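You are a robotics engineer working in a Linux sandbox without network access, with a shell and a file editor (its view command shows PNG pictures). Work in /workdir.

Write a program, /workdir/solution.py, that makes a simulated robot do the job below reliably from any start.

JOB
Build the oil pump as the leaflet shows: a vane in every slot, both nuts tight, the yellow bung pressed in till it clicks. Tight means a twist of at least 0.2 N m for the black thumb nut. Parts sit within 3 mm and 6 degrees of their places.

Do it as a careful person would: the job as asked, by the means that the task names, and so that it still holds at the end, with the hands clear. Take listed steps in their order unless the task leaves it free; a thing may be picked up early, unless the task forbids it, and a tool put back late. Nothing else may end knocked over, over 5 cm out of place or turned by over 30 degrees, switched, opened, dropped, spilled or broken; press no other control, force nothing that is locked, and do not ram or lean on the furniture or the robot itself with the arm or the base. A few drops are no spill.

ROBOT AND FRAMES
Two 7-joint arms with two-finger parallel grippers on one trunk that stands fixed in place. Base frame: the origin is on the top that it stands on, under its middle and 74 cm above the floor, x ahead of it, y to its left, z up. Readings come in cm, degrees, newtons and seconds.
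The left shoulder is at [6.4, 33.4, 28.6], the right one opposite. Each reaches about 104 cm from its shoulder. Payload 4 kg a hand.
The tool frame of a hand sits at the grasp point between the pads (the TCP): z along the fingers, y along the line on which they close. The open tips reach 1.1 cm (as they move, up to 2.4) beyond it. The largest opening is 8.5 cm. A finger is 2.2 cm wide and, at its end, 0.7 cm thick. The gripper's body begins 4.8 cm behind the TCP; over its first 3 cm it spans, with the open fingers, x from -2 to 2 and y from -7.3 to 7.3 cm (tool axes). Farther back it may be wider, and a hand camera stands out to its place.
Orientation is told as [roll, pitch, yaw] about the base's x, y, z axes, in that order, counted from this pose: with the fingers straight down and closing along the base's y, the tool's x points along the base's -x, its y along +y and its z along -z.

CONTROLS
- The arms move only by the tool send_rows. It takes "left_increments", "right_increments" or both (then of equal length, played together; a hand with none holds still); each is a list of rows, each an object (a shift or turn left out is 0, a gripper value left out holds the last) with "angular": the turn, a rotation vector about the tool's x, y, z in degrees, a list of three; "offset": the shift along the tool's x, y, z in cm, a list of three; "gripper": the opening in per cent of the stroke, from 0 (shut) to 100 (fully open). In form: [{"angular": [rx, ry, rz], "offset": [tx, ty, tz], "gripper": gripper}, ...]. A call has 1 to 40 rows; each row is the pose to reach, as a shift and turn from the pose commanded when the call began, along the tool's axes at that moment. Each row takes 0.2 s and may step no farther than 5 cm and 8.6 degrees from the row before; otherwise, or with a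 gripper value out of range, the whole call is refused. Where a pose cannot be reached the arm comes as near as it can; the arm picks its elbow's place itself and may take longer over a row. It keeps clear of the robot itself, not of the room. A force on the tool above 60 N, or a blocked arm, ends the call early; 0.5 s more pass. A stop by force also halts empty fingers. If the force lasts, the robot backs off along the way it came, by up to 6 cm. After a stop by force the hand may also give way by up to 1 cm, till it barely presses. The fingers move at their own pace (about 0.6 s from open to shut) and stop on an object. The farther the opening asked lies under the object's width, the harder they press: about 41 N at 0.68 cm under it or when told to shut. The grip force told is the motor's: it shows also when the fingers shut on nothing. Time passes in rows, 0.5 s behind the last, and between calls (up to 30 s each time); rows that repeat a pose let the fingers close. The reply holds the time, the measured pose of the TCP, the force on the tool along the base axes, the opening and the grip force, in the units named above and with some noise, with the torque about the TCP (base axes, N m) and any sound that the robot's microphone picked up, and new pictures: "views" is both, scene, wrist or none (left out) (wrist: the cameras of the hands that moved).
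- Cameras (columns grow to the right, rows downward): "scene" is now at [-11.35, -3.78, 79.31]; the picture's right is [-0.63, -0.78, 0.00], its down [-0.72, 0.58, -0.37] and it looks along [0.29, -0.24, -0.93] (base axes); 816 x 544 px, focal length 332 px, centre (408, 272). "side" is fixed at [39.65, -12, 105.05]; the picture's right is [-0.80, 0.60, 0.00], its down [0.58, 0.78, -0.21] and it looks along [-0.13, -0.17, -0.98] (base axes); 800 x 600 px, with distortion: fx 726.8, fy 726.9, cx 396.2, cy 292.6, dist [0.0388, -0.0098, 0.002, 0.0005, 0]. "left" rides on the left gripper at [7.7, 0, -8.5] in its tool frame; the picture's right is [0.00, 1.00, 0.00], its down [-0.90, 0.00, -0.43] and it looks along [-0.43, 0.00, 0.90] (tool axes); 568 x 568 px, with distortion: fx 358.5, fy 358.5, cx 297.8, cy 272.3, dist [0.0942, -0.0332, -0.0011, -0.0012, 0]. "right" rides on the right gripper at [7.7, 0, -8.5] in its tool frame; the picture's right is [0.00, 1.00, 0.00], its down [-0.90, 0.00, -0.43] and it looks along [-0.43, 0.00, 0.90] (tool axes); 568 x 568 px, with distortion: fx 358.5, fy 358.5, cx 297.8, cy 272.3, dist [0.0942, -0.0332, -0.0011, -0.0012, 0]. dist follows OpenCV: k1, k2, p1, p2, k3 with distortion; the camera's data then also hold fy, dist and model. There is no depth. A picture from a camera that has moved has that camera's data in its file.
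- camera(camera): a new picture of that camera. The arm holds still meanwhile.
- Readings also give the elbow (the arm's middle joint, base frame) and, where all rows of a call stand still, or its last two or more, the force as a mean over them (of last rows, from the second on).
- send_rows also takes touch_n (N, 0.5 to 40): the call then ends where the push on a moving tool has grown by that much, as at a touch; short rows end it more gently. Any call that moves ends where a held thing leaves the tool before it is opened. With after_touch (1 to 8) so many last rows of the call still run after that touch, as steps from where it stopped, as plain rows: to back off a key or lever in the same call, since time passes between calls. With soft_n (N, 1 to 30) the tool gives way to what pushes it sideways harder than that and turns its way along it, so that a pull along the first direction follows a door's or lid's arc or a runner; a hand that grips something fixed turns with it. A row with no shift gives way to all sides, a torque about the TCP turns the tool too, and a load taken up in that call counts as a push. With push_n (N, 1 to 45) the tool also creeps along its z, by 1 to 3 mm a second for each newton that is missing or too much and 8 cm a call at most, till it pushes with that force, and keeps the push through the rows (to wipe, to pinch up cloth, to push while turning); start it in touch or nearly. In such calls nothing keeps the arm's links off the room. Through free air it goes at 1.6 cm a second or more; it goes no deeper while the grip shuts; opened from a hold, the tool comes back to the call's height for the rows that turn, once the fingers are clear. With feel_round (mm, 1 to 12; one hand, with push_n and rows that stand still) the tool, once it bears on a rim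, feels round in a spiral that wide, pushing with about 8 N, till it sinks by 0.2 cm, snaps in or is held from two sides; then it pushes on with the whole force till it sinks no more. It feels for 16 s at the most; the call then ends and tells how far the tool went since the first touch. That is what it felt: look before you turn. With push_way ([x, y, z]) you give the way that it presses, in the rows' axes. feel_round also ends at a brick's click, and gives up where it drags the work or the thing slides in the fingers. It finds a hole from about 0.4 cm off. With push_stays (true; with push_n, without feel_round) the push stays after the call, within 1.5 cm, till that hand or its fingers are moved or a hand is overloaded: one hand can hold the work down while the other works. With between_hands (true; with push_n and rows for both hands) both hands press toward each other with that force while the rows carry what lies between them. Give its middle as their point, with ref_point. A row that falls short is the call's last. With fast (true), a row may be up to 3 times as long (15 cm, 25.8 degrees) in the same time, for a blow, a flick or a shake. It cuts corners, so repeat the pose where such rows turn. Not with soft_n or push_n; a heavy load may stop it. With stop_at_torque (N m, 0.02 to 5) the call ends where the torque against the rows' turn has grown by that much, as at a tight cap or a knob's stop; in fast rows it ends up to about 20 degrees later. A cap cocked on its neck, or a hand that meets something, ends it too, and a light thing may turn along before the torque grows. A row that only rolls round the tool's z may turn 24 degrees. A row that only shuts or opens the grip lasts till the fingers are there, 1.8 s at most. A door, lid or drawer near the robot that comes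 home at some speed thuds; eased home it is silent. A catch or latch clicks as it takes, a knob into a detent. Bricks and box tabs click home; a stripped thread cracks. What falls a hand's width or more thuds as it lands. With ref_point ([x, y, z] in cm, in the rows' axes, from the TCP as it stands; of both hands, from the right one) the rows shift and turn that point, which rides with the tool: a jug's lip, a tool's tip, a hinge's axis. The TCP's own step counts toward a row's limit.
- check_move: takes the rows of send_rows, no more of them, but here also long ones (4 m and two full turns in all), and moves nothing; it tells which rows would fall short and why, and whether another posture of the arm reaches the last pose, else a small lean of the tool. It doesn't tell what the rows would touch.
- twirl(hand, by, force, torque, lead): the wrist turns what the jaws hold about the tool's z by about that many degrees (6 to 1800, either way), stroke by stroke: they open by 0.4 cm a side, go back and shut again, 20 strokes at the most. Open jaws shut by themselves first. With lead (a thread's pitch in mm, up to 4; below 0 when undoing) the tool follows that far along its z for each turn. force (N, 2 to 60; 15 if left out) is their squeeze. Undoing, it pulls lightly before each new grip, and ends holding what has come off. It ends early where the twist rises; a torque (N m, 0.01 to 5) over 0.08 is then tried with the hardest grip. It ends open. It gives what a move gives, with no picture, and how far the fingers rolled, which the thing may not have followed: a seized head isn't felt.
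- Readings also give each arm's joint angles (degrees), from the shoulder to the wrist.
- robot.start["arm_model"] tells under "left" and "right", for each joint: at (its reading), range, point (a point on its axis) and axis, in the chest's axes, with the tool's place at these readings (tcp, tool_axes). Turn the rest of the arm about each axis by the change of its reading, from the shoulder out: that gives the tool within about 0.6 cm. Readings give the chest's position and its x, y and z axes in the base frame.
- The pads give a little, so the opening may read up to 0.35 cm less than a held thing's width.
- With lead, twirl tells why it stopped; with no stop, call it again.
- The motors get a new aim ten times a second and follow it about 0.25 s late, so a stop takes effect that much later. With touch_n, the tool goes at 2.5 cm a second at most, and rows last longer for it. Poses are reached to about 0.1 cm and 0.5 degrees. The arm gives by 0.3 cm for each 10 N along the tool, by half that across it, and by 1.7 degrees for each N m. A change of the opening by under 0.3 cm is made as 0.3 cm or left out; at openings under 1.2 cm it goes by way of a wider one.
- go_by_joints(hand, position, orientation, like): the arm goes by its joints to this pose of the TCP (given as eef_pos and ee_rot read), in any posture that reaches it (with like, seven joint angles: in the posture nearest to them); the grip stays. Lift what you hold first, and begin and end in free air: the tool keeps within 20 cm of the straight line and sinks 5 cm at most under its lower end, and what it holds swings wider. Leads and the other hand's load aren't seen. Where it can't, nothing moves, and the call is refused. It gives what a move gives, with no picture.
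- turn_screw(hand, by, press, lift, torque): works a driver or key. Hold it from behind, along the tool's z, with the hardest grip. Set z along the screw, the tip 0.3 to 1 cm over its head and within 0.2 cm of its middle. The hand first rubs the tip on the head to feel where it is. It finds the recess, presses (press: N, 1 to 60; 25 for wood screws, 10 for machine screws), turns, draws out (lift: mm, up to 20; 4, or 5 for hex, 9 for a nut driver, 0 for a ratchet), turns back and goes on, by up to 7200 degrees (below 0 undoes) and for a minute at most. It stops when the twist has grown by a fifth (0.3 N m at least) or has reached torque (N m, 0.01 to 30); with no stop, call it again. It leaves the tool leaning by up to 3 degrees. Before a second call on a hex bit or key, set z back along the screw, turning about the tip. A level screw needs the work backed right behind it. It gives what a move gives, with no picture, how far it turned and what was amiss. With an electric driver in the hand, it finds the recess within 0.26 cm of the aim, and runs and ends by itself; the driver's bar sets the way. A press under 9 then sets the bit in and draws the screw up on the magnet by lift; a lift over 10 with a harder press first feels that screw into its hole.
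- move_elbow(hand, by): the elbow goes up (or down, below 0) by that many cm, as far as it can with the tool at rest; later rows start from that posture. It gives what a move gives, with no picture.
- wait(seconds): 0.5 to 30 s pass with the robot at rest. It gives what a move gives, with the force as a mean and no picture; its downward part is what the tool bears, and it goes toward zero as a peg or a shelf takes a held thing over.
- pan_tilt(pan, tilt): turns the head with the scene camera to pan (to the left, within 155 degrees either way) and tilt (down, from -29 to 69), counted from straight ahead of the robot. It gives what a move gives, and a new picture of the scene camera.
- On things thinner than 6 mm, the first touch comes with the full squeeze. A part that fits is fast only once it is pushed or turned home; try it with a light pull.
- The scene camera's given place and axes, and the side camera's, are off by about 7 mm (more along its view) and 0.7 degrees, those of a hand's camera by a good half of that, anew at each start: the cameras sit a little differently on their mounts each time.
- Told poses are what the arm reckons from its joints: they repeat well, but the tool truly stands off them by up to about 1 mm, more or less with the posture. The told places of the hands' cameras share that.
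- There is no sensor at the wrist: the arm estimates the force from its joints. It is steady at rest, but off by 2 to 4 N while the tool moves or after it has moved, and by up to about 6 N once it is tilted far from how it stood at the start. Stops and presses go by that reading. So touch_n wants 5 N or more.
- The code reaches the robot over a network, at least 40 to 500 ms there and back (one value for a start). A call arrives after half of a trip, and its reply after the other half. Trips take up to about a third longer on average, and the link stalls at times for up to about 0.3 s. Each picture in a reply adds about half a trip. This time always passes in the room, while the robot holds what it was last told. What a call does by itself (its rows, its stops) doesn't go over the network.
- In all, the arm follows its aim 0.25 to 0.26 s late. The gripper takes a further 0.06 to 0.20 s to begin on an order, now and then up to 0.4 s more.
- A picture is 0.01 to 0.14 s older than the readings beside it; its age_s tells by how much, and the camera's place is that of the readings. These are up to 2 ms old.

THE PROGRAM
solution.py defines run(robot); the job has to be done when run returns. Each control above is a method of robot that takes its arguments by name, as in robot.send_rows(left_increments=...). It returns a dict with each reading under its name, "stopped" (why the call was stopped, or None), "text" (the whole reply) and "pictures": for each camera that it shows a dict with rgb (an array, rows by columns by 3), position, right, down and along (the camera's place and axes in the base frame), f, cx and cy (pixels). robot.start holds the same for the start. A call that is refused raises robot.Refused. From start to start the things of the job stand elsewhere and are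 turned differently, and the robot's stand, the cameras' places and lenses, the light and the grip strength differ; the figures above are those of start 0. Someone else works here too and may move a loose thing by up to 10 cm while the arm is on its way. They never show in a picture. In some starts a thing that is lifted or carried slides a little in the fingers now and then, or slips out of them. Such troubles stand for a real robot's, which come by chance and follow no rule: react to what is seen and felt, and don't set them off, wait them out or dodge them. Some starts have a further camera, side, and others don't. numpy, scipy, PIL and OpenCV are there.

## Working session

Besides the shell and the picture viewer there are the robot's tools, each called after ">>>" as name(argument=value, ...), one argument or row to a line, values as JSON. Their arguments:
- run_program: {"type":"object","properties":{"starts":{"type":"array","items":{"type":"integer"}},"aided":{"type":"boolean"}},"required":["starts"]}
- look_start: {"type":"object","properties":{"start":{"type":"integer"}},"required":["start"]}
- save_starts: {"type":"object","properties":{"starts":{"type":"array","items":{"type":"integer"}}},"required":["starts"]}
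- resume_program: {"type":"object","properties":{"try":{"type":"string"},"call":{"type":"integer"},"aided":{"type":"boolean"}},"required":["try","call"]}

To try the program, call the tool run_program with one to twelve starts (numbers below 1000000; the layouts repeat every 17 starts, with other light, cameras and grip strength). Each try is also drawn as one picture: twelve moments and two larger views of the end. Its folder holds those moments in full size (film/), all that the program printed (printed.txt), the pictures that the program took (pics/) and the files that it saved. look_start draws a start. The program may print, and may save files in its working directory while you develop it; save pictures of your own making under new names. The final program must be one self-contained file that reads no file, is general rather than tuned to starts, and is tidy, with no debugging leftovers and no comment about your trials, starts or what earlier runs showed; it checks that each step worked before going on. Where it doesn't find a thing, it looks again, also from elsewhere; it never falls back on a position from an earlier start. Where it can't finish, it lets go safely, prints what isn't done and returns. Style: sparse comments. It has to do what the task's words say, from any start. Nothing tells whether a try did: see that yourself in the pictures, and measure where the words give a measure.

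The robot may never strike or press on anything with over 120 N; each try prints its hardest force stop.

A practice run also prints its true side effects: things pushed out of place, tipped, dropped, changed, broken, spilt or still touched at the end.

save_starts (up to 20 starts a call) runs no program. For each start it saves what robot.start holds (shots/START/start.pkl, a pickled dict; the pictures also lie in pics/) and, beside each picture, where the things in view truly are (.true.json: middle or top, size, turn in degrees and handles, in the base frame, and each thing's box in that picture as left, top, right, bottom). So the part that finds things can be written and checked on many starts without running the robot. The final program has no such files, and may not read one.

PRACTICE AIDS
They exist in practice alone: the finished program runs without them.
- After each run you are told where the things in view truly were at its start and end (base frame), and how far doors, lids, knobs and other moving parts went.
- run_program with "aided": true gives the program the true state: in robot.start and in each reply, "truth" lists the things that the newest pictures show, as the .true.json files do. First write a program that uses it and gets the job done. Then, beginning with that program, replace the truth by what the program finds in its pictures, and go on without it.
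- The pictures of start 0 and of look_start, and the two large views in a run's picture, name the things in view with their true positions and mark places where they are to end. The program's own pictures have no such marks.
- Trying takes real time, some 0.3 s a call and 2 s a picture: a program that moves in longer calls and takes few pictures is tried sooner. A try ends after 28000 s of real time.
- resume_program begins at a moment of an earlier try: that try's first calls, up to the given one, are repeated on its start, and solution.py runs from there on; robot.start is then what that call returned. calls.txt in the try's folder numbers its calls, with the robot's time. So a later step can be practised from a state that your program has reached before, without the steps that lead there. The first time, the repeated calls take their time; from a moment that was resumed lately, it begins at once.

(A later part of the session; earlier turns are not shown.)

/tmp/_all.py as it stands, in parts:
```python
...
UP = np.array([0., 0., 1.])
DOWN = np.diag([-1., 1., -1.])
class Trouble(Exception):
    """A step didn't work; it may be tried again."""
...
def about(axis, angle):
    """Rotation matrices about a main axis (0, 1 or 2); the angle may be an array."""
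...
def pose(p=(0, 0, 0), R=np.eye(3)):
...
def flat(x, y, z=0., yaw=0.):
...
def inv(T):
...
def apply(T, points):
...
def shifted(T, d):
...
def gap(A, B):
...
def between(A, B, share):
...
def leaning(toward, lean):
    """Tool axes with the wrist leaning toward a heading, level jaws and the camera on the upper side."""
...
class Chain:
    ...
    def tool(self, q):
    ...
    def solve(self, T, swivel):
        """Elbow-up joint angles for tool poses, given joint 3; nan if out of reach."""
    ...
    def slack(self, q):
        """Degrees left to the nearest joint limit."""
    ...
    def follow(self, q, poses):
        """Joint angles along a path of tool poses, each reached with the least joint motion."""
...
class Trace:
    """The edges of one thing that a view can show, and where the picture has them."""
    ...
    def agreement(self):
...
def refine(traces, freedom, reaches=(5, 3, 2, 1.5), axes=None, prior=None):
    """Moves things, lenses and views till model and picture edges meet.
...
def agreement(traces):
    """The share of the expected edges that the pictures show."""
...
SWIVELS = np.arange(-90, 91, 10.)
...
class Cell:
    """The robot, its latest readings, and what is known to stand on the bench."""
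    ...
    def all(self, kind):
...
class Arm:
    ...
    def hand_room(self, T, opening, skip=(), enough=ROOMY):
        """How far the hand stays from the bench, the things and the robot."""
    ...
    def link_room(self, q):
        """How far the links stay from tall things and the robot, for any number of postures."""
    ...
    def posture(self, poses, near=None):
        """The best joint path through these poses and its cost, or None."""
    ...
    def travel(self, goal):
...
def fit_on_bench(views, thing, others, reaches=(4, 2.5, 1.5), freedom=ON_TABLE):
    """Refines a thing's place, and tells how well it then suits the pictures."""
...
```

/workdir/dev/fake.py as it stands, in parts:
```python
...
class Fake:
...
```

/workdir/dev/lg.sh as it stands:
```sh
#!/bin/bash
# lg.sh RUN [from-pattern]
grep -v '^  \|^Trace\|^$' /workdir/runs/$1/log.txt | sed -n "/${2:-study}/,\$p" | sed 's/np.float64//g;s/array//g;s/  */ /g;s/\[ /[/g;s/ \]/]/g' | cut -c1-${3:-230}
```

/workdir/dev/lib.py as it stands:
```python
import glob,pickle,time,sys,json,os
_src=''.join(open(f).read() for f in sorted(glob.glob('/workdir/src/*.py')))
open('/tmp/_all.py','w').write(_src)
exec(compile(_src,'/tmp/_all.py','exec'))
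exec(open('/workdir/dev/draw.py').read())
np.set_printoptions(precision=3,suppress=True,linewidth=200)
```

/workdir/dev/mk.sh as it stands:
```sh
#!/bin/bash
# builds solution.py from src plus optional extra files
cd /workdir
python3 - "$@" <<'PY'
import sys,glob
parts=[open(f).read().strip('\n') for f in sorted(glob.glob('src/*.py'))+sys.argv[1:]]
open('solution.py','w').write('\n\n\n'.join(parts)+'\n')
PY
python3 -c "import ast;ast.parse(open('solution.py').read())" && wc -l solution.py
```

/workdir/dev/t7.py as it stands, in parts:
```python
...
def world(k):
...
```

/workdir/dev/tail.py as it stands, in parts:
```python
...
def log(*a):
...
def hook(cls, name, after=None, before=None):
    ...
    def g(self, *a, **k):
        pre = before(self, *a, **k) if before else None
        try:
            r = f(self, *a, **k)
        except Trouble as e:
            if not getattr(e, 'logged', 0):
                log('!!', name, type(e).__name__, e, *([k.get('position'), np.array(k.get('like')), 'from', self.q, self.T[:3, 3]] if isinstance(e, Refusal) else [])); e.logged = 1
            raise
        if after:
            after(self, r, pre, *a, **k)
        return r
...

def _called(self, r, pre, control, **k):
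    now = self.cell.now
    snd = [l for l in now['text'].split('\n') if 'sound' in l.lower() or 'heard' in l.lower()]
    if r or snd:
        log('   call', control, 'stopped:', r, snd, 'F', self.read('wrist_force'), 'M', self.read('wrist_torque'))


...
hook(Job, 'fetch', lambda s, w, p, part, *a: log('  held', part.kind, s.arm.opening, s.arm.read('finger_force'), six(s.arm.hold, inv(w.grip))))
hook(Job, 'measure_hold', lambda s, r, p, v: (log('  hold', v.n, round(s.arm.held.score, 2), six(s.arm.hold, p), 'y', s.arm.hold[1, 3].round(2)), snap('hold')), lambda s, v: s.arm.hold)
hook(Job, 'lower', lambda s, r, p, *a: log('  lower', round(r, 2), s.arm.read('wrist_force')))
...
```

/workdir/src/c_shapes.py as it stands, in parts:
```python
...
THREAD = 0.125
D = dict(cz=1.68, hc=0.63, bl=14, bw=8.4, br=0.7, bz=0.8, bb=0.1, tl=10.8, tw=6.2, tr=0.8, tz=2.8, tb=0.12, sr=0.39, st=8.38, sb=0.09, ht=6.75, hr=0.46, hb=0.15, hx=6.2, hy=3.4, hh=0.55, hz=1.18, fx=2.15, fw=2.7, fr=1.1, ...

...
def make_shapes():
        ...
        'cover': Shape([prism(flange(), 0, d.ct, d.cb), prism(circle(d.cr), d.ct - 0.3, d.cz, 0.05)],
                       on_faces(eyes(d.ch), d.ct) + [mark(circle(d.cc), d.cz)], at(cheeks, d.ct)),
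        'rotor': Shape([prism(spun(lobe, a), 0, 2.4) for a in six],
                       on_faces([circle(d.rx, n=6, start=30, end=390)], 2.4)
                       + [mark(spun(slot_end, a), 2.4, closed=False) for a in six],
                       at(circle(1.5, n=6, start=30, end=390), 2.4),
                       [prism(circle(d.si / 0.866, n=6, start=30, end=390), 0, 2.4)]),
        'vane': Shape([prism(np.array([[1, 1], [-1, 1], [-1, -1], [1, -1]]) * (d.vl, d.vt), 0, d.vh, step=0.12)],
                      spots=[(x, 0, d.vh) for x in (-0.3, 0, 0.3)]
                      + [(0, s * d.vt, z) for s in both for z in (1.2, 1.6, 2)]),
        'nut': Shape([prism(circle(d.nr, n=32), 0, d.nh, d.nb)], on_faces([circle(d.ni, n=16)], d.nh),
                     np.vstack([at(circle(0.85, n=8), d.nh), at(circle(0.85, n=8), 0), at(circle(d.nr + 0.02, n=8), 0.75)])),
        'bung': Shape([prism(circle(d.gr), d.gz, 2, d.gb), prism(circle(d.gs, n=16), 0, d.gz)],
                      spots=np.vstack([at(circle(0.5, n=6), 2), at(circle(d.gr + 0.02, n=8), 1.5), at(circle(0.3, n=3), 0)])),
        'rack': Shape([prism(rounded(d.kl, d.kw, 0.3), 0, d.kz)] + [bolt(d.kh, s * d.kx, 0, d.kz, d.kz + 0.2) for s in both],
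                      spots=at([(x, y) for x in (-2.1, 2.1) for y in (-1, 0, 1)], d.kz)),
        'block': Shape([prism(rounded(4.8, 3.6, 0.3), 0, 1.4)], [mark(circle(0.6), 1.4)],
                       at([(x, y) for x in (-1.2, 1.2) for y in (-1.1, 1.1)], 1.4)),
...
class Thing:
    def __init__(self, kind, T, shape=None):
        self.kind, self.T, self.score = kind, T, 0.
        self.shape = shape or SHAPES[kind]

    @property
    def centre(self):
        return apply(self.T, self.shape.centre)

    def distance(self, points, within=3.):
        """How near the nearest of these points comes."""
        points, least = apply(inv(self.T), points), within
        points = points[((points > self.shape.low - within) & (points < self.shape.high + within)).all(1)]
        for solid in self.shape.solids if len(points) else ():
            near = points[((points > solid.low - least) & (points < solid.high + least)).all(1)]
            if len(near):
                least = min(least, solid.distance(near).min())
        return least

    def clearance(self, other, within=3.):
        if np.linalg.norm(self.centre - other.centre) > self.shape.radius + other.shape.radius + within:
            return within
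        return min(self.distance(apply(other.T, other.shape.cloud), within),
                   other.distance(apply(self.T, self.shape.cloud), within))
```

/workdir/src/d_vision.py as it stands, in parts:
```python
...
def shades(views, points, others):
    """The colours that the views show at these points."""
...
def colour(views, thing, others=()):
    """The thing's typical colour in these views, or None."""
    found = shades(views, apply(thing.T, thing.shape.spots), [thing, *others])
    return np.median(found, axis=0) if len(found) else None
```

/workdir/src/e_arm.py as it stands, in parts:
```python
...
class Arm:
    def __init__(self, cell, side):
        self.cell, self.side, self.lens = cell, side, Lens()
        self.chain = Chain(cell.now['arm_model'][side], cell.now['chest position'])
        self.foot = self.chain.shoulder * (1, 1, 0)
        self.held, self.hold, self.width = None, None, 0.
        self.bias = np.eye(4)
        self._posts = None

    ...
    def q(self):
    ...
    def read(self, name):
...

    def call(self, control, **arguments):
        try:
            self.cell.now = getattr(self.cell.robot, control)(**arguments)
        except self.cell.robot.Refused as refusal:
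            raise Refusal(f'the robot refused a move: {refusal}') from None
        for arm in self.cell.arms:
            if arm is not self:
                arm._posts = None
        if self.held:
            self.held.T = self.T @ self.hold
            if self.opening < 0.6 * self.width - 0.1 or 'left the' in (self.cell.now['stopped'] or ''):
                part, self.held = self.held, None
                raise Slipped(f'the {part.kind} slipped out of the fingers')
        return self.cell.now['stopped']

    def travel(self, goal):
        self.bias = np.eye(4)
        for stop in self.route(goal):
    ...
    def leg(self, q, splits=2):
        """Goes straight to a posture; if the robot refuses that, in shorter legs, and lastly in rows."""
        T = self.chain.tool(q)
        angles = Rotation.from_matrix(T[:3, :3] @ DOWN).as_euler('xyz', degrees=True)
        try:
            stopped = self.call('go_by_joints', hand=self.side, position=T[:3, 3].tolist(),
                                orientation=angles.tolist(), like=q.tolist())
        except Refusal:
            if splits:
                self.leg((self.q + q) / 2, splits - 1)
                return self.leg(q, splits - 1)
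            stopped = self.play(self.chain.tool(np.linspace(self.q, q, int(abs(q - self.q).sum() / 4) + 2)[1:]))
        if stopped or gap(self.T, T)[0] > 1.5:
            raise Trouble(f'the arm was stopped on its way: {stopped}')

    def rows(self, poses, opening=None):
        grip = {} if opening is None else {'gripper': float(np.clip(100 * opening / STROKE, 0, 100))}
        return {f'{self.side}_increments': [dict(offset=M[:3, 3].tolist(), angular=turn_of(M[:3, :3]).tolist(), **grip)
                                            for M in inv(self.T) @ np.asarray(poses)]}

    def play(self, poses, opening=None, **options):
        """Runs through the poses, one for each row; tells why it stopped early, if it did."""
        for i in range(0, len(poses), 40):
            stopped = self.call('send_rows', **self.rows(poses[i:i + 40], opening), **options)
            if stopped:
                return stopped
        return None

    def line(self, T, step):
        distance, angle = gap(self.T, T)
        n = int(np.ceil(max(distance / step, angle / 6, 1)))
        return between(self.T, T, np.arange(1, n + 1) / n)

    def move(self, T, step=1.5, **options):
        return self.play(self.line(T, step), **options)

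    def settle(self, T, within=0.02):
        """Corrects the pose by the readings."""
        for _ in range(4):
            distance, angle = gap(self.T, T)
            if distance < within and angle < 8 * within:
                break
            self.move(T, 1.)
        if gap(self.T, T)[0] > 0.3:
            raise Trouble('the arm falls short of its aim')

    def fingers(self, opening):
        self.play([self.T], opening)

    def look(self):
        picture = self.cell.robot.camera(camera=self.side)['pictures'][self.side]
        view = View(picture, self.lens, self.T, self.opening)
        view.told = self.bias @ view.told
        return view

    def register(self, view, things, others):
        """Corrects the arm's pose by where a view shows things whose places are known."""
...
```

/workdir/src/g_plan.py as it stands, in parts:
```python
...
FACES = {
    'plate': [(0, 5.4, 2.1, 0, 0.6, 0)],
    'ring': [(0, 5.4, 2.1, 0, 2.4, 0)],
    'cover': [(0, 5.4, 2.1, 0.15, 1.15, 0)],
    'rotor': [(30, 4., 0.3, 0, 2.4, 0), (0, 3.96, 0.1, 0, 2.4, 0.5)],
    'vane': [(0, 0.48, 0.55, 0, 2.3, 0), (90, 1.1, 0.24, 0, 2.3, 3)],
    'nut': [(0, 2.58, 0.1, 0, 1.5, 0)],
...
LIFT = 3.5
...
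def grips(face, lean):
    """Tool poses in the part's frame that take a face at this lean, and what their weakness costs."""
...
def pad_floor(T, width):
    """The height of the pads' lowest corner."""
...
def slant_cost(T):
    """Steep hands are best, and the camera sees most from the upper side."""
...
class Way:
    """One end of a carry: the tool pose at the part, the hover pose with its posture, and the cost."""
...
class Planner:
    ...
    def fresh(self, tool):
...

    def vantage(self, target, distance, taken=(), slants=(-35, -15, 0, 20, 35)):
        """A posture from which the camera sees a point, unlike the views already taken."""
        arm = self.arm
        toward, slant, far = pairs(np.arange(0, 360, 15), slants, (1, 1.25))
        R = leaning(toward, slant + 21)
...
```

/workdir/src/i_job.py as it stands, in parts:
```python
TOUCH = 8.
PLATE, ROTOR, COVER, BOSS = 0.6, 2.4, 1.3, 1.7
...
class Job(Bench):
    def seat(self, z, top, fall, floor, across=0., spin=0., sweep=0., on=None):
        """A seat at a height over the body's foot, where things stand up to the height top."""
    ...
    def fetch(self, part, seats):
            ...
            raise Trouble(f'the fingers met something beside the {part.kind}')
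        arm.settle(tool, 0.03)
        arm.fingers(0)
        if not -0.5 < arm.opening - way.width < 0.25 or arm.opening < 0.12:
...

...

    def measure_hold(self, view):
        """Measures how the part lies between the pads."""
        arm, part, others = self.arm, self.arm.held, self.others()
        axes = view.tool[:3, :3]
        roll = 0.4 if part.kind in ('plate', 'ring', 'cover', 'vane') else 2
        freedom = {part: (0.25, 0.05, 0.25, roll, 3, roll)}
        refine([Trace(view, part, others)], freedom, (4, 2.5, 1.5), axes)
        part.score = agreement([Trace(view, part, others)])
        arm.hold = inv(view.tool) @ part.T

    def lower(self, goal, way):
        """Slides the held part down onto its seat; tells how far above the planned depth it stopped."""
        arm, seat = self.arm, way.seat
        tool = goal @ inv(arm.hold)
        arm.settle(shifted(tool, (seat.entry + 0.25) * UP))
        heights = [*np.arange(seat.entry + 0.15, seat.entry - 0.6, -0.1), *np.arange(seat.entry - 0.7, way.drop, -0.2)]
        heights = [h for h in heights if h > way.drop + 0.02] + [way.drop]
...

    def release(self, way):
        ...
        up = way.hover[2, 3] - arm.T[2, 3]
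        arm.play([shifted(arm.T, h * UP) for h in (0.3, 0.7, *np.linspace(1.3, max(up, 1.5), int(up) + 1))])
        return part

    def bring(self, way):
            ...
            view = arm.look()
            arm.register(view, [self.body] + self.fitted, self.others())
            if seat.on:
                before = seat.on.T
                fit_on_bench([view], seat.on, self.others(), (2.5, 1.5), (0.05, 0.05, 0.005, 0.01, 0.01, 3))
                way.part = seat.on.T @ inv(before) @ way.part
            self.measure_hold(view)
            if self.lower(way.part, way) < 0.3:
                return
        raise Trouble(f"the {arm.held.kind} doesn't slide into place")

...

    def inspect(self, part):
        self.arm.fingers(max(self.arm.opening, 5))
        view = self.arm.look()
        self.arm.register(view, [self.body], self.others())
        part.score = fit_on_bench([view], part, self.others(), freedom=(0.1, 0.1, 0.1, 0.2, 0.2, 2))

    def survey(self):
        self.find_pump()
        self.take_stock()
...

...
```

View /workdir/t.png

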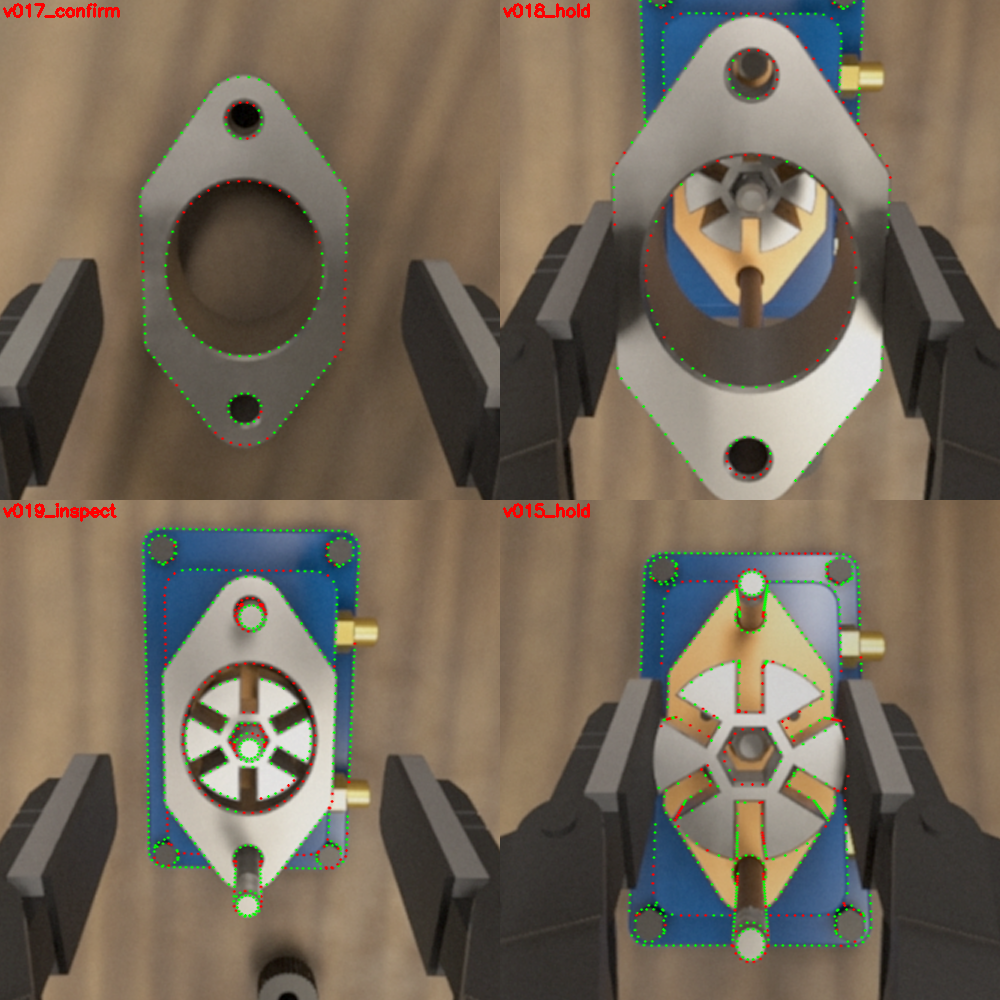

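```bash
cd /workdir; python3 - <<'E'
s=open('src/c_shapes.py').read()
s=s.replace('ra=2.45, rw=2.11, rh=0.47','ra=2.53, rw=2.19, rh=0.52').replace('fx=2.15, fw=2.7, fr=1.1','fx=2.12, fw=2.69, fr=1.09')
open('src/c_shapes.py','w').write(s)

s=open('src/e_arm.py').read()
s=s.replace(s[s.index("        self.bias = np.eye(4)\n        self._posts = None"):s.index("    @property\n    def q(self)")],'''        self.bias, self.aim = np.eye(4), self.reckoned
        self._posts = None

    @property
    def reckoned(self):
        R = Rotation.from_euler('xyz', self.read('ee_rot'), degrees=True).as_matrix()
        return pose(self.read('eef_pos'), R @ DOWN)

    @property
    def T(self):
        """The tool's pose, with what the last picture showed of the arm's own error."""
        return self.bias @ self.reckoned

    @property
    def goal(self):
        """The pose last commanded, from which rows count."""
        return self.bias @ self.aim

''')
s=s.replace("""    def call(self, control, **arguments):
        try:""","""    def call(self, control, aims=None, **arguments):
        \"\"\"Runs a control that is to lead the tool through these poses.\"\"\"
        try:""")
s=s.replace("""                arm._posts = None
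        if self.held:""","""                arm._posts = None
        if aims is None:
            self.aim = self.reckoned
        elif self.cell.now['stopped'] or gap(aims[-1], self.reckoned)[0] > 0.6:
            passed = np.vstack([between(a, b, np.arange(11) / 10) for a, b in zip([self.aim, *aims], aims)])
            nearest = passed[np.linalg.norm(passed - self.reckoned, axis=(1, 2)).argmin()]
            self.aim = nearest if gap(nearest, self.reckoned)[0] < 0.25 else self.reckoned
        else:
            self.aim = aims[-1]
        if self.held:""")
s=s.replace("self.call('go_by_joints', hand=","self.call('go_by_joints', [T], hand=")
s=s.replace("for M in inv(self.T) @ np.asarray(poses)]}","for M in inv(self.goal) @ poses]}")
s=s.replace("""            stopped = self.call('send_rows', **self.rows(poses[i:i + 40], opening), **options)
""","""            some = np.asarray(poses[i:i + 40])
            aims = None if 'push_n' in options else inv(self.bias) @ some
            stopped = self.call('send_rows', aims, **self.rows(some, opening), **options)
""")
s=s.replace(s[s.index("    def line(self"):s.index("    def look(self")],'''    def line(self, T, step):
        distance, angle = gap(self.goal, T)
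        n = int(np.ceil(max(distance / step, angle / 6, 1)))
        return between(self.goal, T, np.arange(1, n + 1) / n)

    def move(self, T, step=1.5, **options):
        return self.play(self.line(T, step), **options)

    def settle(self, T):
        """Goes to a pose in free air, and trims off any error beyond the joints' dead band."""
        for _ in range(3):
            self.move(T, 1.)
            distance, angle = gap(self.T, T)
            if distance < 0.075 and angle < 0.5:
                return
            self.aim = between(self.aim, self.reckoned, 0.7)
        if distance > 0.3:
            raise Trouble('the arm falls short of its aim')

    def fingers(self, opening):
        self.play([self.goal], opening)

''')
open('src/e_arm.py','w').write(s)

s=open('src/i_job.py').read()
s=s.replace("TOUCH = 8.","TOUCH = 12.")
s=s.replace("""        arm.settle(tool, 0.03)
""","")
s=s.replace(s[s.index("    def measure_hold(self"):s.index("    def lower(self")],'''    def measure_hold(self, view):
        """Measures how the part lies between the pads; a wide one shows where their middle is."""
        arm, part, others = self.arm, self.arm.held, self.others()
        axes = view.tool[:3, :3]
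        roll = 0.4 if part.kind in ('plate', 'ring', 'cover', 'vane') else 2
        freedom = (0.1, 0.002, 0.1, 0.05, 0.4, 0.05) if part.kind == 'vane' else (0.25, 0.1, 0.25, roll, 3, roll)
        refine([Trace(view, part, others)], {part: freedom}, (4, 2.5, 1.5), axes)
        part.score = agreement([Trace(view, part, others)])
        arm.hold = inv(view.tool) @ part.T
        if part.kind in ('plate', 'ring') and part.score > 0.5:
            aside = np.clip(apply(arm.hold, part.shape.centre)[1], -0.15, 0.15)
            arm.lens.error[0] -= aside
            arm.hold[1, 3] -= aside
            part.T = view.tool @ arm.hold

''')
s=s.replace("""            arm.register(view, [self.body] + self.fitted, self.others())
            if seat.on:""","""            self.measure_hold(view)
            arm.register(view, [self.body] + self.fitted, self.others())
            if seat.on:""")
s=s.replace("""                way.part = seat.on.T @ inv(before) @ way.part
            self.measure_hold(view)
""","""                way.part = seat.on.T @ inv(before) @ way.part
""")
s=s.replace("arm.play([shifted(arm.T, h * UP)","arm.play([shifted(arm.goal, h * UP)")
open('src/i_job.py','w').write(s)
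s=open('dev/tail.py').read()
s=s.replace("def _called(self, r, pre, control, **k):","def _called(self, r, pre, control, *a, **k):").replace("'stopped:', r,","'stopped:', (r or '')[:75],").replace("'y', s.arm.hold[1, 3].round(2))","'lens', s.arm.lens.error[0].round(2))")
s=s.replace("""*([k.get('position'), np.array(k.get('like')), 'from', self.q, self.T[:3, 3]] if""","""*([(np.array(k.get('like')) - self.q).round()] if""").replace("log('!!', name, type(e).__name__, e,","log('!!', name, type(e).__name__, str(e)[:70],")
open('dev/tail.py','w').write(s)
E
dev/mk.sh dev/tail.py
```

```text
1870 solution.py
```

>>> run_program(
  starts=[3,14],
)

```text
start 3: the program ran to its end; ended at 425 s after 179 calls; force stops 0; side effects: none; picture: runs/010_start3/film.png
truly, at the start (base frame, cm): port plate middle [15.0, 77.5, 2.2], turned -90.0 degrees; port plate middle [24.0, 77.5, 2.2], turned -90.0 degrees; pump rotor middle [6.9, 44.1, 1.2], turned 118.0 degrees; cam ring middle [3.8, 69.3, 1.2], turned 104.0 degrees; pump vane middle [16.5, 30.2, 1.8], turned 0.0 degrees; pump vane middle [16.5, 26.0, 1.8], turned 0.0 degrees; pump vane middle [16.5, 21.8, 1.8], turned 0.0 degrees; pump vane middle [24.0, 30.2, 1.8], turned 0.0 degrees; pump vane middle [24.0, 26.0, 1.8], turned 0.0 degrees; pump vane middle [24.0, 21.8, 1.8], turned 0.0 degrees; pump cover middle [19.7, 13.3, 0.9], turned 77.0 degrees; black thumb nut middle [16.7, 63.5, 0.8], turned -114.0 degrees; black thumb nut middle [33.3, 29.9, 0.8], turned 135.0 degrees; priming bung middle [13.4, 27.1, 1.0], turned -116.0 degrees; pen pot middle [52.0, 13.0, 4.9], turned -90.0 degrees; pump leaflet middle [40.7, 60.6, 13.3], turned -96.0 degrees
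truly, at the end (base frame, cm): port plate middle [18.6, 51.0, 3.1], turned 90.0 degrees; port plate middle [24.0, 77.5, 2.2], turned -90.0 degrees; pump rotor middle [18.5, 51.0, 4.6], turned 149.0 degrees; cam ring middle [18.5, 51.0, 4.6], turned -90.0 degrees; pump vane middle [17.3, 51.8, 4.6], turned -31.0 degrees; pump vane middle [18.5, 52.5, 4.6], turned 90.0 degrees; pump vane middle [19.9, 50.2, 4.6], turned -29.0 degrees; pump vane middle [24.0, 30.2, 1.8], turned 0.0 degrees; pump vane middle [24.0, 26.0, 1.8], turned 0.0 degrees; pump vane middle [24.0, 21.8, 1.8], turned 0.0 degrees; pump cover middle [19.7, 13.3, 0.9], turned 77.0 degrees; black thumb nut middle [16.7, 63.5, 0.8], turned -114.0 degrees; black thumb nut middle [33.3, 29.9, 0.8], turned 135.0 degrees; priming bung middle [13.4, 27.1, 1.0], turned -116.0 degrees; box leaflet middle [44.9, -25.0, 13.3], turned -90.0 degrees; spares box left back ear middle [23.9, -28.2, 0.2], turned to 0.0 degrees (shut 90.0, open 0.0)
truly, parts that move: spares box left side turns from 90 (shut) to 0 (open) degrees: 0 at the start, 0 to 0 on the way, 0 at the end; spares box inner wall turns from 90 (shut) to 0 (open) degrees: 0 at the start, 0 to 0 on the way, 0 at the end; spares box wall top turns from 90 (shut) to 0 (open) degrees: -0 at the start, -0 to -0 on the way, -0 at the end; spares box left back ear turns from 90 (shut) to 0 (open) degrees: 0 at the start, 0 to 0 on the way, 0 at the end
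EXC <run_path>.Trouble: no vane is to be seen

start 14: the program ran to its end; ended at 352 s after 170 calls; force stops 0; side effects: none; picture: runs/010_start14/film.png
truly, at the start (base frame, cm): port plate middle [20.0, -62.5, 2.2], turned 90.0 degrees; port plate middle [11.0, -62.5, 2.2], turned 90.0 degrees; pump rotor middle [29.4, -56.0, 1.2], turned -79.0 degrees; cam ring middle [24.4, -37.5, 1.2], turned 127.0 degrees; pump vane middle [18.5, -15.2, 1.8], turned -180.0 degrees; pump vane middle [18.5, -11.0, 1.8], turned -180.0 degrees; pump vane middle [18.5, -6.8, 1.8], turned -180.0 degrees; pump vane middle [11.0, -15.2, 1.8], turned -180.0 degrees; pump vane middle [11.0, -11.0, 1.8], turned -180.0 degrees; pump vane middle [11.0, -6.8, 1.8], turned -180.0 degrees; pump cover middle [9.9, -45.6, 0.9], turned 136.0 degrees; black thumb nut middle [35.3, -40.5, 0.8], turned 76.0 degrees; black thumb nut middle [35.3, -26.8, 0.8], turned -150.0 degrees; priming bung middle [15.6, -22.4, 1.0], turned 67.0 degrees
truly, at the end (base frame, cm): port plate middle [20.0, -62.5, 2.2], turned 90.0 degrees; port plate middle [16.5, -36.0, 3.1], turned 90.0 degrees; pump rotor middle [16.5, -36.0, 4.6], turned 150.0 degrees; cam ring middle [16.5, -36.0, 4.6], turned 90.0 degrees; pump vane middle [18.5, -15.2, 1.8], turned -180.0 degrees; pump vane middle [17.9, -36.8, 4.6], turned 150.0 degrees; pump vane middle [18.5, -6.8, 1.8], turned -180.0 degrees; pump vane middle [17.9, -35.2, 4.6], turned -151.0 degrees; pump vane middle [11.0, -11.0, 1.8], turned -180.0 degrees; pump vane middle [15.2, -35.2, 4.6], turned 150.0 degrees; pump cover middle [9.9, -45.6, 0.9], turned 136.0 degrees; black thumb nut middle [35.3, -40.5, 0.8], turned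 76.0 degrees; black thumb nut middle [35.3, -26.8, 0.8], turned -150.0 degrees; priming bung middle [15.6, -22.4, 1.0], turned 67.0 degrees; pen pot middle [-17.0, 2.0, 4.9], turned 90.0 degrees; pump leaflet middle [-11.2, -31.2, 13.3], turned 87.0 degrees
truly, parts that move: spares box right side turns from 90 (shut) to 0 (open) degrees: 0 at the start, 0 to 0 on the way, 0 at the end; spares box right front ear turns from 90 (shut) to 0 (open) degrees: -0 at the start, -0 to -0 on the way, -0 at the end; spares box inner wall turns from 90 (shut) to 0 (open) degrees: 0 at the start, 0 to 0 on the way, 0 at the end; spares box wall top turns from 90 (shut) to 0 (open) degrees: -0 at the start, -0 to -0 on the way, -0 at the end
EXC <run_path>.Trouble: no way to grip the vane
```

```bash
cd /workdir; dev/lg.sh 010_start3 'checkpoint.*vane' 170 | grep -v 'register\|settle'; dev/lg.sh 010_start14 'checkpoint.*vane' 170| grep -v 'register\|settle'; grep -h settle runs/010_start*/log.txt | tail -8 | cut -c1-150
```

```text
[84 211] == checkpoint 84 vane
[84 211] plan vane final cost 4.7 lean 30 drop 1.05 open 1.88 cpu 2
[87 220] confirm 20 vane True 0.71 [-0.08 0.17 -0.01 -0.01 -0. 0.22]
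[92 229] held vane 0.53 30.2 [-0.01 0. 0.05 0. -0.2 0.]
[94 230] !! call Refusal the robot refused a move: it found no way there; nothing moved [-14. -11. 34. -4. 28. 9. -302.]
[95 230] !! call Refusal the robot refused a move: it found no way there; nothing moved [-7. -5. 17. -2. 14. 4. -151.]
[98 240] !! call Refusal the robot refused a move: it found no way there; nothing moved [-8. -6. 16. -2. 14. 4. -151.]
[103 253] hold 21 0.56 [0.02 0. 0. -0. 0.04 0.] lens 0.07
[105 258] lower 0.07 [3.2 -0.2 0.3]
[109 264] inspect 22 vane None 0.0 [0. 0. 0. 0. 0. 0.]
[109 264] == checkpoint 109 vane
[109 264] plan vane final cost 4.9 lean 30 drop 1.20 open 1.88 cpu 0
[113 284] confirm 23 vane True 0.76 [0.01 -0.05 -0.02 0.02 -0. 0.08]
[118 293] held vane 0.49 30.5 [-0.02 0. 0.03 0. 0.2 0.]
[121 299] hold 24 0.32 [-0.07 0. -0.05 0. -0.03 -0.] lens 0.07
[123 303] lower -0.04 [-0.2 1.9 -0.3]
[127 309] inspect 25 vane None 0.0 [0. 0. 0. 0. 0. 0.]
[127 309] == checkpoint 127 vane
[127 309] plan vane final cost 5.2 lean 35 drop 0.98 open 1.88 cpu 2
[131 318] confirm 26 vane True 0.76 [0.01 -0.08 0.02 0.01 0. -0.07]
[136 327] held vane 0.49 31.2 [0.01 0. -0.02 0. 0.11 0.]
[137 327] !! call Refusal the robot refused a move: it found no way there; nothing moved [16. -26. 53. -7. 11. 17. -296.]
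[138 327] !! call Refusal the robot refused a move: it found no way there; nothing moved [8. -13. 26. -3. 5. 9. -148.]
[144 350] hold 27 0.4 [0.06 -0. 0.05 -0. -0.01 0.] lens 0.07
[148 357] lower 0.06 [1.7 1.7 0.]
[152 362] inspect 28 vane None 0.0 [0. 0. 0. 0. 0. 0.]
[152 362] == checkpoint 152 vane
[152 362] plan vane final cost 3.9 lean 15 drop 0.78 open 1.88 cpu 1
[157 384] confirm 29 vane False 0.46 [0. 0. 0. 0. 0. 0.]
[157 384] !! fetch Missing <<run_path>.Thing object at 0x7f66a2454520>
[157 384] plan vane final cost 4.0 lean 15 drop 0.78 open 1.88 cpu 1
[159 387] confirm 30 vane False 0.5 [0. 0. 0. 0. 0. 0.]
[159 387] !! fetch Missing <<run_path>.Thing object at 0x7f66a2454590>
[159 387] plan vane final cost 4.3 lean 20 drop 0.88 open 1.88 cpu 1
[161 390] confirm 31 vane False 0.62 [0. 0. 0. 0. 0. 0.]
[161 390] !! fetch Missing <<run_path>.Thing object at 0x7f66a2454600>
[166 398] seek vane []
[179 424] seek vane []
[179 424] !! stack Trouble no vane is to be seen
[179 424] Traceback (most recent call last):
<run_path>.Trouble: no vane is to be seen
[179 424] end cpu 26
[87 194] == checkpoint 87 vane
[87 194] plan vane final cost 5.1 lean 30 drop 1.05 open 1.88 cpu 1
[90 202] confirm 20 vane False 0.58 [0. 0. 0. 0. 0. 0.]
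[90 202] !! fetch Missing <<run_path>.Thing object at 0x7fd7895bc3d0>
[90 202] plan vane final cost 5.0 lean 30 drop 1.20 open 1.88 cpu 1
[92 204] confirm 21 vane True 0.69 [0.01 -0.1 0.04 0.02 -0. -0.07]
[97 212] held vane 0.48 32.2 [0.03 0. 0.02 0. 0.1 0.]
[100 218] hold 22 0.44 [0.03 -0. 0.02 0. -0.01 -0.] lens -0.15
[102 222] lower -0.06 [-1.7 -1.6 0.7]
[106 227] inspect 23 vane None 0.0 [0. 0. 0. 0. 0. 0.]
[106 227] == checkpoint 106 vane
[106 227] plan vane final cost 5.3 lean 35 drop 0.98 open 1.88 cpu 1
[109 234] confirm 24 vane False 0.71 [0. 0. 0. 0. 0. 0.]
[109 234] !! fetch Missing <<run_path>.Thing object at 0x7fd7895bc440>
[109 234] plan vane final cost 5.4 lean 35 drop 0.98 open 1.88 cpu 1
[111 238] confirm 25 vane True 0.6 [0.09 -0.24 0.04 0.02 0.01 -0.24]
[116 245] held vane 0.51 32.4 [-0.03 0. -0.07 0. -0.19 0.]
[118 247] !! call Refusal the robot refused a move: it found no way there; nothing moved [21. -5. 54. 2. 21. 8. -310.]
[119 247] !! call Refusal the robot refused a move: it found no way there; nothing moved [10. -2. 27. 1. 11. 4. -155.]
[122 257] !! call Refusal the robot refused a move: it found no way there; nothing moved [9. -2. 26. 1. 11. 4. -155.]
[127 269] hold 26 0.64 [0.01 -0. 0.01 0. -0. -0.] lens -0.15
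[131 275] lower 0.01 [0.9 -0.7 0.]
[135 279] inspect 27 vane None 0.0 [0. 0. 0. 0. 0. 0.]
[135 279] == checkpoint 135 vane
[135 279] plan vane final cost 5.6 lean 35 drop 1.43 open 1.88 cpu 1
[139 300] confirm 28 vane False 0.68 [0. 0. 0. 0. 0. 0.]
[139 300] !! fetch Missing <<run_path>.Thing object at 0x7fd7895bc4b0>
[139 300] plan vane final cost 5.7 lean 40 drop 1.06 open 1.88 cpu 2
[141 303] confirm 29 vane True 0.73 [0.01 -0.07 -0.04 0.02 -0. 0.16]
[146 311] held vane 0.51 32.5 [-0.01 0. -0.02 0. -0. 0.]
[150 319] hold 30 0.36 [-0.03 0. -0.02 0. 0.01 -0.] lens -0.15
[152 323] lower -0.02 [-1.7 -1.8 -0.4]
[156 328] inspect 31 vane None 0.0 [0. 0. 0. 0. 0. 0.]
[156 328] == checkpoint 156 vane
[170 352] seek vane [(([-16.1, -72.5, 0.3]), 90, (0.51))]
[170 352] !! plan Trouble no way to grip the vane
[170 352] Traceback (most recent call last):
<run_path>.Trouble: no way to grip the vane
[170 352] end cpu 87
[130 272]    settle [-0.03  0.03  0.32] [ 0.04 -0.04  0.07] [-0.01  0.07 -0.07] [ 0.01 -0.03  0.06] [ 0.29 -0.06 -0.01]
[151 320]    settle [-0.01  0.06  0.47] [ 0.01  0.01 -0.02] [ 0.05  0.1  -0.09]
[42 108]    settle [0.07 0.   0.57] [ 0.02 -0.03  0.  ] [-0.09  0.12  0.15]
[60 143]    settle [0.05 0.02 0.42] [-0.03 -0.01  0.05] [ 0.09 -0.21  0.13]
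[79 199]    settle [0.03 0.08 0.45] [ 0.03 -0.02  0.04] [ 0.23 -0.04  0.05]
[104 255]    settle [-0.01 -0.04  0.43] [-0.03  0.06  0.  ] [-0.06  0.11  0.11]
[122 300]    settle [0.09 0.1  0.44] [ 0.01 -0.04  0.  ] [0.26 0.01 0.03]
[147 354]    settle [-0.1  -0.01  0.37] [-0.07  0.02  0.03] [ 0.07 -0.05  0.03] [ 0.02  0.07 -0.08] [-0.3  -0.14  0.08]
```

```bash
cd /workdir; python3 dev/show.py 010_start3 2.5 165 3 29p 31 28p; cp t.png t1.png;  python3 dev/show.py 010_start14 2.5 165 3 20p 28p 31p; cp t.png t3.png; python3 dev/show.py 010_start14 2.5 165 3 22 30 30p; python3 dev/mont.py t2.png 1 1 t1.png t3.png t.png
```

```text
(no output)
```

View /workdir/t2.png

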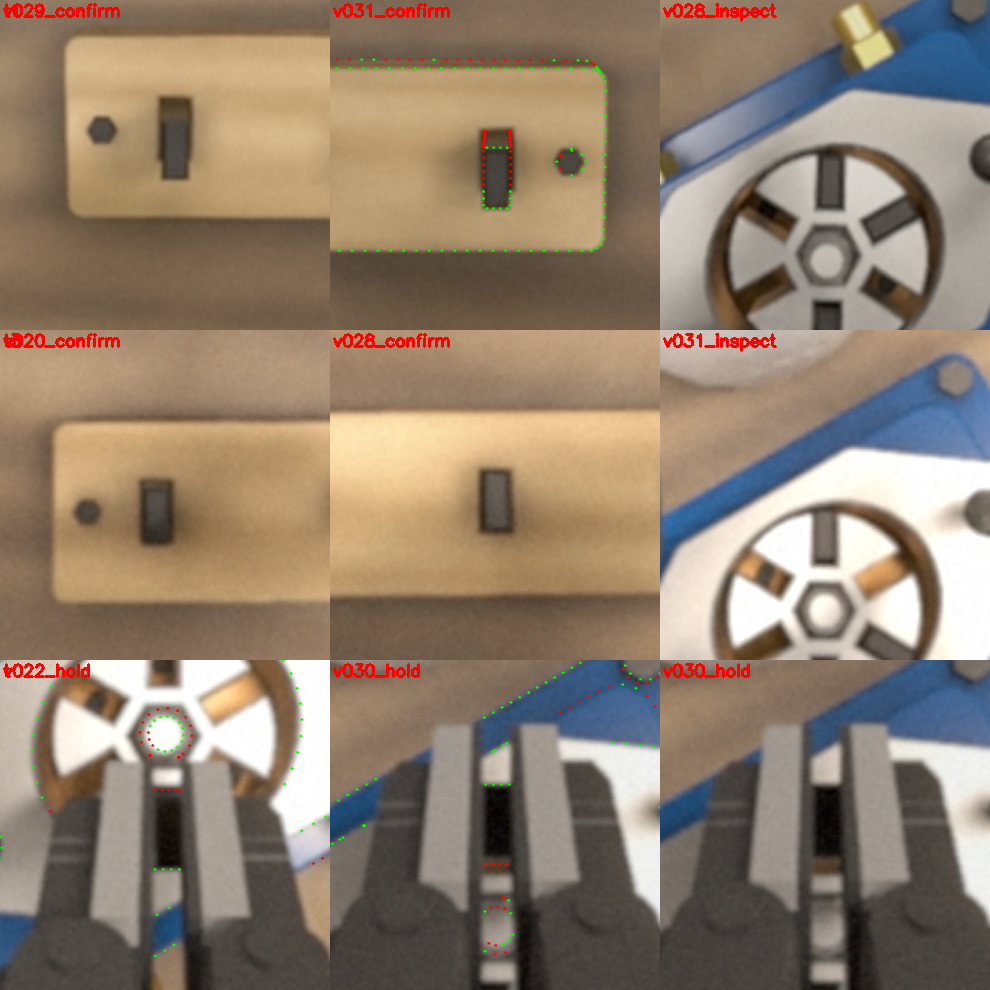

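```bash
cd /workdir; python3 - <<'E'
s=open('src/c_shapes.py').read()
s=s.replace("""                      spots=[(x, 0, d.vh) for x in (-0.3, 0, 0.3)]
                      + [(0, s * d.vt, z) for s in both for z in (1.2, 1.6, 2)]),""","""                      spots=[(x, 0, z) for x in (-0.2, 0, 0.2) for z in (1.7, 2, 2.2)]),""")
open('src/c_shapes.py','w').write(s)
s=open('src/d_vision.py').read()
s=s.replace("found = shades(views, apply(thing.T, thing.shape.spots), [thing, *others])","found = shades(views, apply(thing.T, thing.shape.spots), [t for t in (thing, *others) if t.kind != 'vane'])")
open('src/d_vision.py','w').write(s)
E
python3 dev/t8.py vane vl,vt runs/010_start3/v0{20,23,26,29,30,31}_c* runs/010_start14/v0{20,21,24,25,28,29}_c*
python3 dev/show.py 010_start14 7 240 4 21p 29p 26p 22p;  cp t.png t1.png;python3 dev/show.py 010_start3 7 240 4 20p 26p 21p 24p; python3 dev/mont.py t2.png 1 .6 t1.png t.png
```

```text
{'vl': np.float64(0.587), 'vt': np.float64(0.247)} 4.591685755486458
```

View /workdir/t2.png

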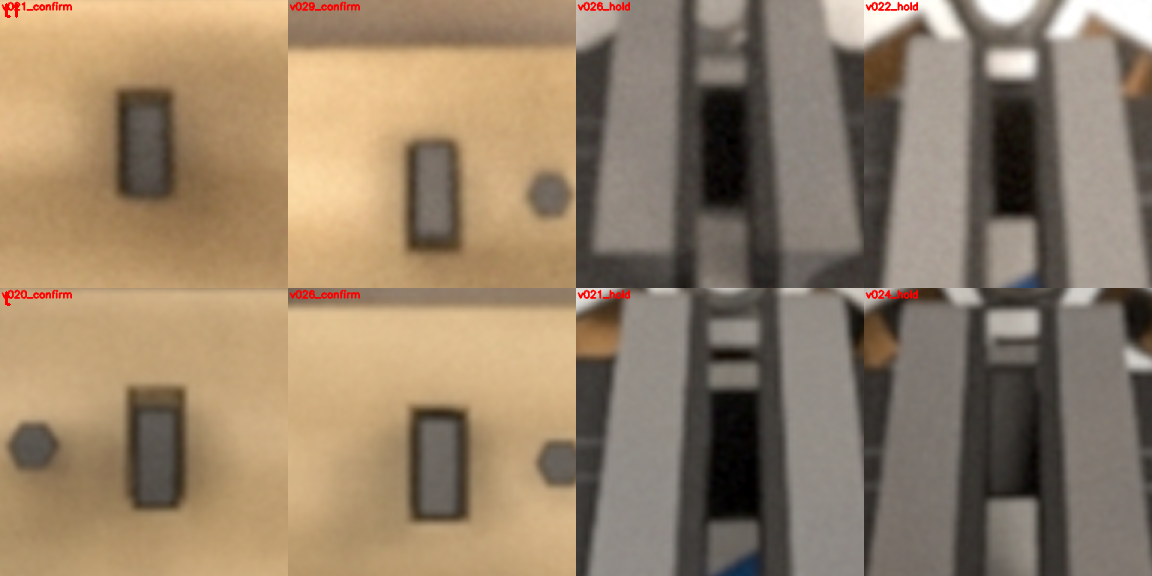

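```bash
cd /workdir; python3 - <<'E'
s=open('src/c_shapes.py').read()
s=s.replace('vl=0.55, vt=0.24','vl=0.53, vt=0.25')
open('src/c_shapes.py','w').write(s)
s=open('src/g_plan.py').read()
s=s.replace("'vane': [(0, 0.48, 0.55, 0, 2.3, 0), (90, 1.1, 0.24, 0, 2.3, 3)]","'vane': [(0, 0.5, 0.53, 0, 2.3, 0), (90, 1.06, 0.25, 0, 2.3, 3)]")
s=s.replace("    def vantage(self",'''    def strokes(self, nut, seated):
        """The way to a nut from which the hand can turn it clockwise in long, easy strokes."""
        arm, face = self.arm, FACES['nut'][0]
        width, steps, best = face[1], 15, None
        spins = pose(R=about(2, -10. * np.arange(36)))
        runs = (np.arange(36)[:, None] + np.arange(steps + 1)) % 36
        for lean in range(-60, 61, 5):
            G, costs = grips(face, lean)
            costs = np.where(pad_floor(G, width) > 0.4, costs, np.inf)
            tools = seated @ spins @ G[costs.argmin()]
            q = arm.chain.solve(tools, SWIVELS[:, None])
            with np.errstate(invalid='ignore'):
                good = (arm.chain.slack(q) > 5) & (q[..., 5] > 18)
                good[good] = arm.link_room(q[good]) > 0.5 if good.any() else True
                for i in np.flatnonzero(good.any(0)):
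                    good[:, i] &= self.fresh(tools[i]) and all(
                        arm.hand_room(tools[i], w, [nut], 0.4) > 0.25 for w in (width, width + 0.8))
                smooth = abs(np.diff(q[:, runs], axis=2)).max(-1) < 25
            length = np.cumprod(good[:, runs[:, 1:]] & smooth, axis=2).sum(2) * good
            cost = 40 / np.maximum(length, 0.01) + (SWIVELS[:, None] / 70) ** 2 + slant_cost(tools) + 0.3 * costs.min()
            for k, i in zip(*np.unravel_index(np.argsort(cost, axis=None)[:6], cost.shape)):
                if length[k, i] < 4 or best and cost[k, i] > best.cost:
                    break
                path = arm.chain.follow(q[k, i], tools[runs[i, 1:length[k, i] + 1]])
                n = np.cumprod((arm.chain.slack(path) > 3) & (arm.link_room(path) > 0.3)).sum()
                hover = shifted(tools[i], LIFT * UP)
                above = arm.chain.solve(hover, SWIVELS[k])
                total = cost[k, i] + 40 / max(n, 0.01) - 40 / length[k, i]
                if (n >= 4 and arm.chain.slack(above) > 3 and arm.link_room(above) > 0.3
                        and arm.hand_room(hover, width + 1.4) > 0.3 and (not best or total < best.cost)):
                    best = Way(total, seated, tools[i], hover, above, sweep=10. * n)
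        if not best:
            raise Trouble('no room to turn the nut')
        return best

    def vantage(self''')
open('src/g_plan.py','w').write(s)

s=open('src/i_job.py').read()
s=s.replace(s[s.index("    def inspect(self"):s.index("    def survey(self")],'''    def inspect(self, part):
        self.arm.fingers(max(self.arm.opening, 5))
        view = self.arm.look()
        self.arm.register(view, [self.body], self.others())
        if part.kind != 'vane':
            part.score = fit_on_bench([view], part, self.others(), freedom=(0.1, 0.1, 0.1, 0.2, 0.2, 2))

''')
open('src/i_job.py','w').write(s)
E
cat > dev/t9.py <<'E'
exec(open('/workdir/dev/t7.py').read().split("if __name__")[0])
for k in map(int,sys.argv[1:]):
    f=Fake(k);cell=Cell(f);cell.things=[t for t in world(k) if t.kind in('body','unions','leaflet','stand','rack','block')];B=cell.all('body')[0].T
    cell.things+=[Thing('ring',B@flat(0,0,3.4)),Thing('cover',B@flat(0,0,6.4))]+[Thing('nut',B@flat(x,0,7.7)) for x in(4,-4)]
    arm,far=cell.arms if B[1,3]>0 else cell.arms[::-1]
    far.travel(far.posture([pose(far.foot+(32,0,40),leaning(180,0))],far.q)[0][0])
    for nut in cell.all('nut'):
        t0=time.time();w=Planner(arm).strokes(nut,nut.T);print(k,round(w.cost,1),w.sweep,round(np.degrees(np.arcsin(w.tool[2,0]))),w.q,round(time.time()-t0,1))
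E
python3 dev/t9.py 0 1 3 14 8; echo "RESUME = '/workdir/runs/010_start3/state0152.pkl'" > dev/x.py; dev/mk.sh dev/tail.py dev/x.py
```

```text
0 4.4 150.0 45 [  80.9   28.7   30.   137.9    8.9   57.  -156.6] 1.2
0 4.4 150.0 45 [  45.2   28.5   30.   138.5   13.6   54.9 -155.3] 1.5
1 4.4 150.0 45 [  26.9   30.4   30.   133.    10.6   59.  -154. ] 1.9
1 4.1 150.0 -20 [-51.1  11.5 -20.  136.8  26.3  48.5  30.7] 2.1
3 4.2 150.0 -25 [-85.6  14.5 -10.  135.4 -19.3  50.3 -29.5] 1.9
3 3.5 150.0 -5 [-63.3  11.4   0.  130.8  -3.3  42.3 -24.1] 3.0
14 4.4 150.0 45 [  80.9   28.7   30.   137.9    9.    56.9 -156.6] 1.2
14 4.4 150.0 45 [  45.2   28.5   30.   138.5   13.6   54.9 -155.2] 1.5
8 4.4 150.0 45 [  80.9   28.7   30.   137.9    9.    57.  -156.6] 1.2
8 4.4 150.0 45 [  45.2   28.5   30.   138.4   13.6   55.  -155.2] 1.6
1908 solution.py
```

>>> resume_program(
  try="010_start3",
  call=149,
)

```text
start 3: the program ran to its end; ended at 627 s after 103 calls; force stops 0; side effects: none; picture: runs/011_start3/film.png
truly, at the start (base frame, cm): port plate middle [15.0, 77.5, 2.2], turned -90.0 degrees; port plate middle [24.0, 77.5, 2.2], turned -90.0 degrees; pump rotor middle [6.9, 44.1, 1.2], turned 118.0 degrees; cam ring middle [3.8, 69.3, 1.2], turned 104.0 degrees; pump vane middle [16.5, 30.2, 1.8], turned 0.0 degrees; pump vane middle [16.5, 26.0, 1.8], turned 0.0 degrees; pump vane middle [16.5, 21.8, 1.8], turned 0.0 degrees; pump vane middle [24.0, 30.2, 1.8], turned 0.0 degrees; pump vane middle [24.0, 26.0, 1.8], turned 0.0 degrees; pump vane middle [24.0, 21.8, 1.8], turned 0.0 degrees; pump cover middle [19.7, 13.3, 0.9], turned 77.0 degrees; black thumb nut middle [16.7, 63.5, 0.8], turned -114.0 degrees; black thumb nut middle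 [33.3, 29.9, 0.8], turned 135.0 degrees; priming bung middle [13.4, 27.1, 1.0], turned -116.0 degrees; pen pot middle [52.0, 13.0, 4.9], turned -90.0 degrees; pump leaflet middle [40.7, 60.6, 13.3], turned -96.0 degrees
truly, at the end (base frame, cm): port plate middle [18.6, 51.0, 3.1], turned 90.0 degrees; port plate middle [18.6, 51.0, 6.1], turned 90.0 degrees; pump rotor middle [18.5, 51.0, 4.6], turned 151.0 degrees; cam ring middle [18.5, 51.0, 4.6], turned -90.0 degrees; pump vane middle [17.2, 51.8, 4.6], turned -29.0 degrees; pump vane middle [18.5, 52.5, 4.6], turned 91.0 degrees; pump vane middle [19.9, 50.2, 4.6], turned -29.0 degrees; pump vane middle [19.8, 51.8, 4.6], turned 32.0 degrees; pump vane middle [17.2, 50.2, 4.6], turned 31.0 degrees; pump vane middle [18.5, 49.5, 4.6], turned 90.0 degrees; pump cover middle [18.5, 51.0, 7.3], turned -90.0 degrees; black thumb nut middle [16.7, 63.5, 0.8], turned -114.0 degrees; black thumb nut middle [33.3, 29.9, 0.8], turned 135.0 degrees; priming bung middle [13.4, 27.1, 1.0], turned -116.0 degrees; pump leaflet middle [40.7, 60.6, 13.3], turned -96.0 degrees; box leaflet middle [44.9, -25.0, 13.3], turned -90.0 degrees
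truly, parts that move: spares box left side turns from 90 (shut) to 0 (open) degrees: 0 at the start, 0 to 0 on the way, 0 at the end; spares box inner wall turns from 90 (shut) to 0 (open) degrees: 0 at the start, 0 to 0 on the way, 0 at the end; spares box wall top turns from 90 (shut) to 0 (open) degrees: -0 at the start, -0 to -0 on the way, -0 at the end
```

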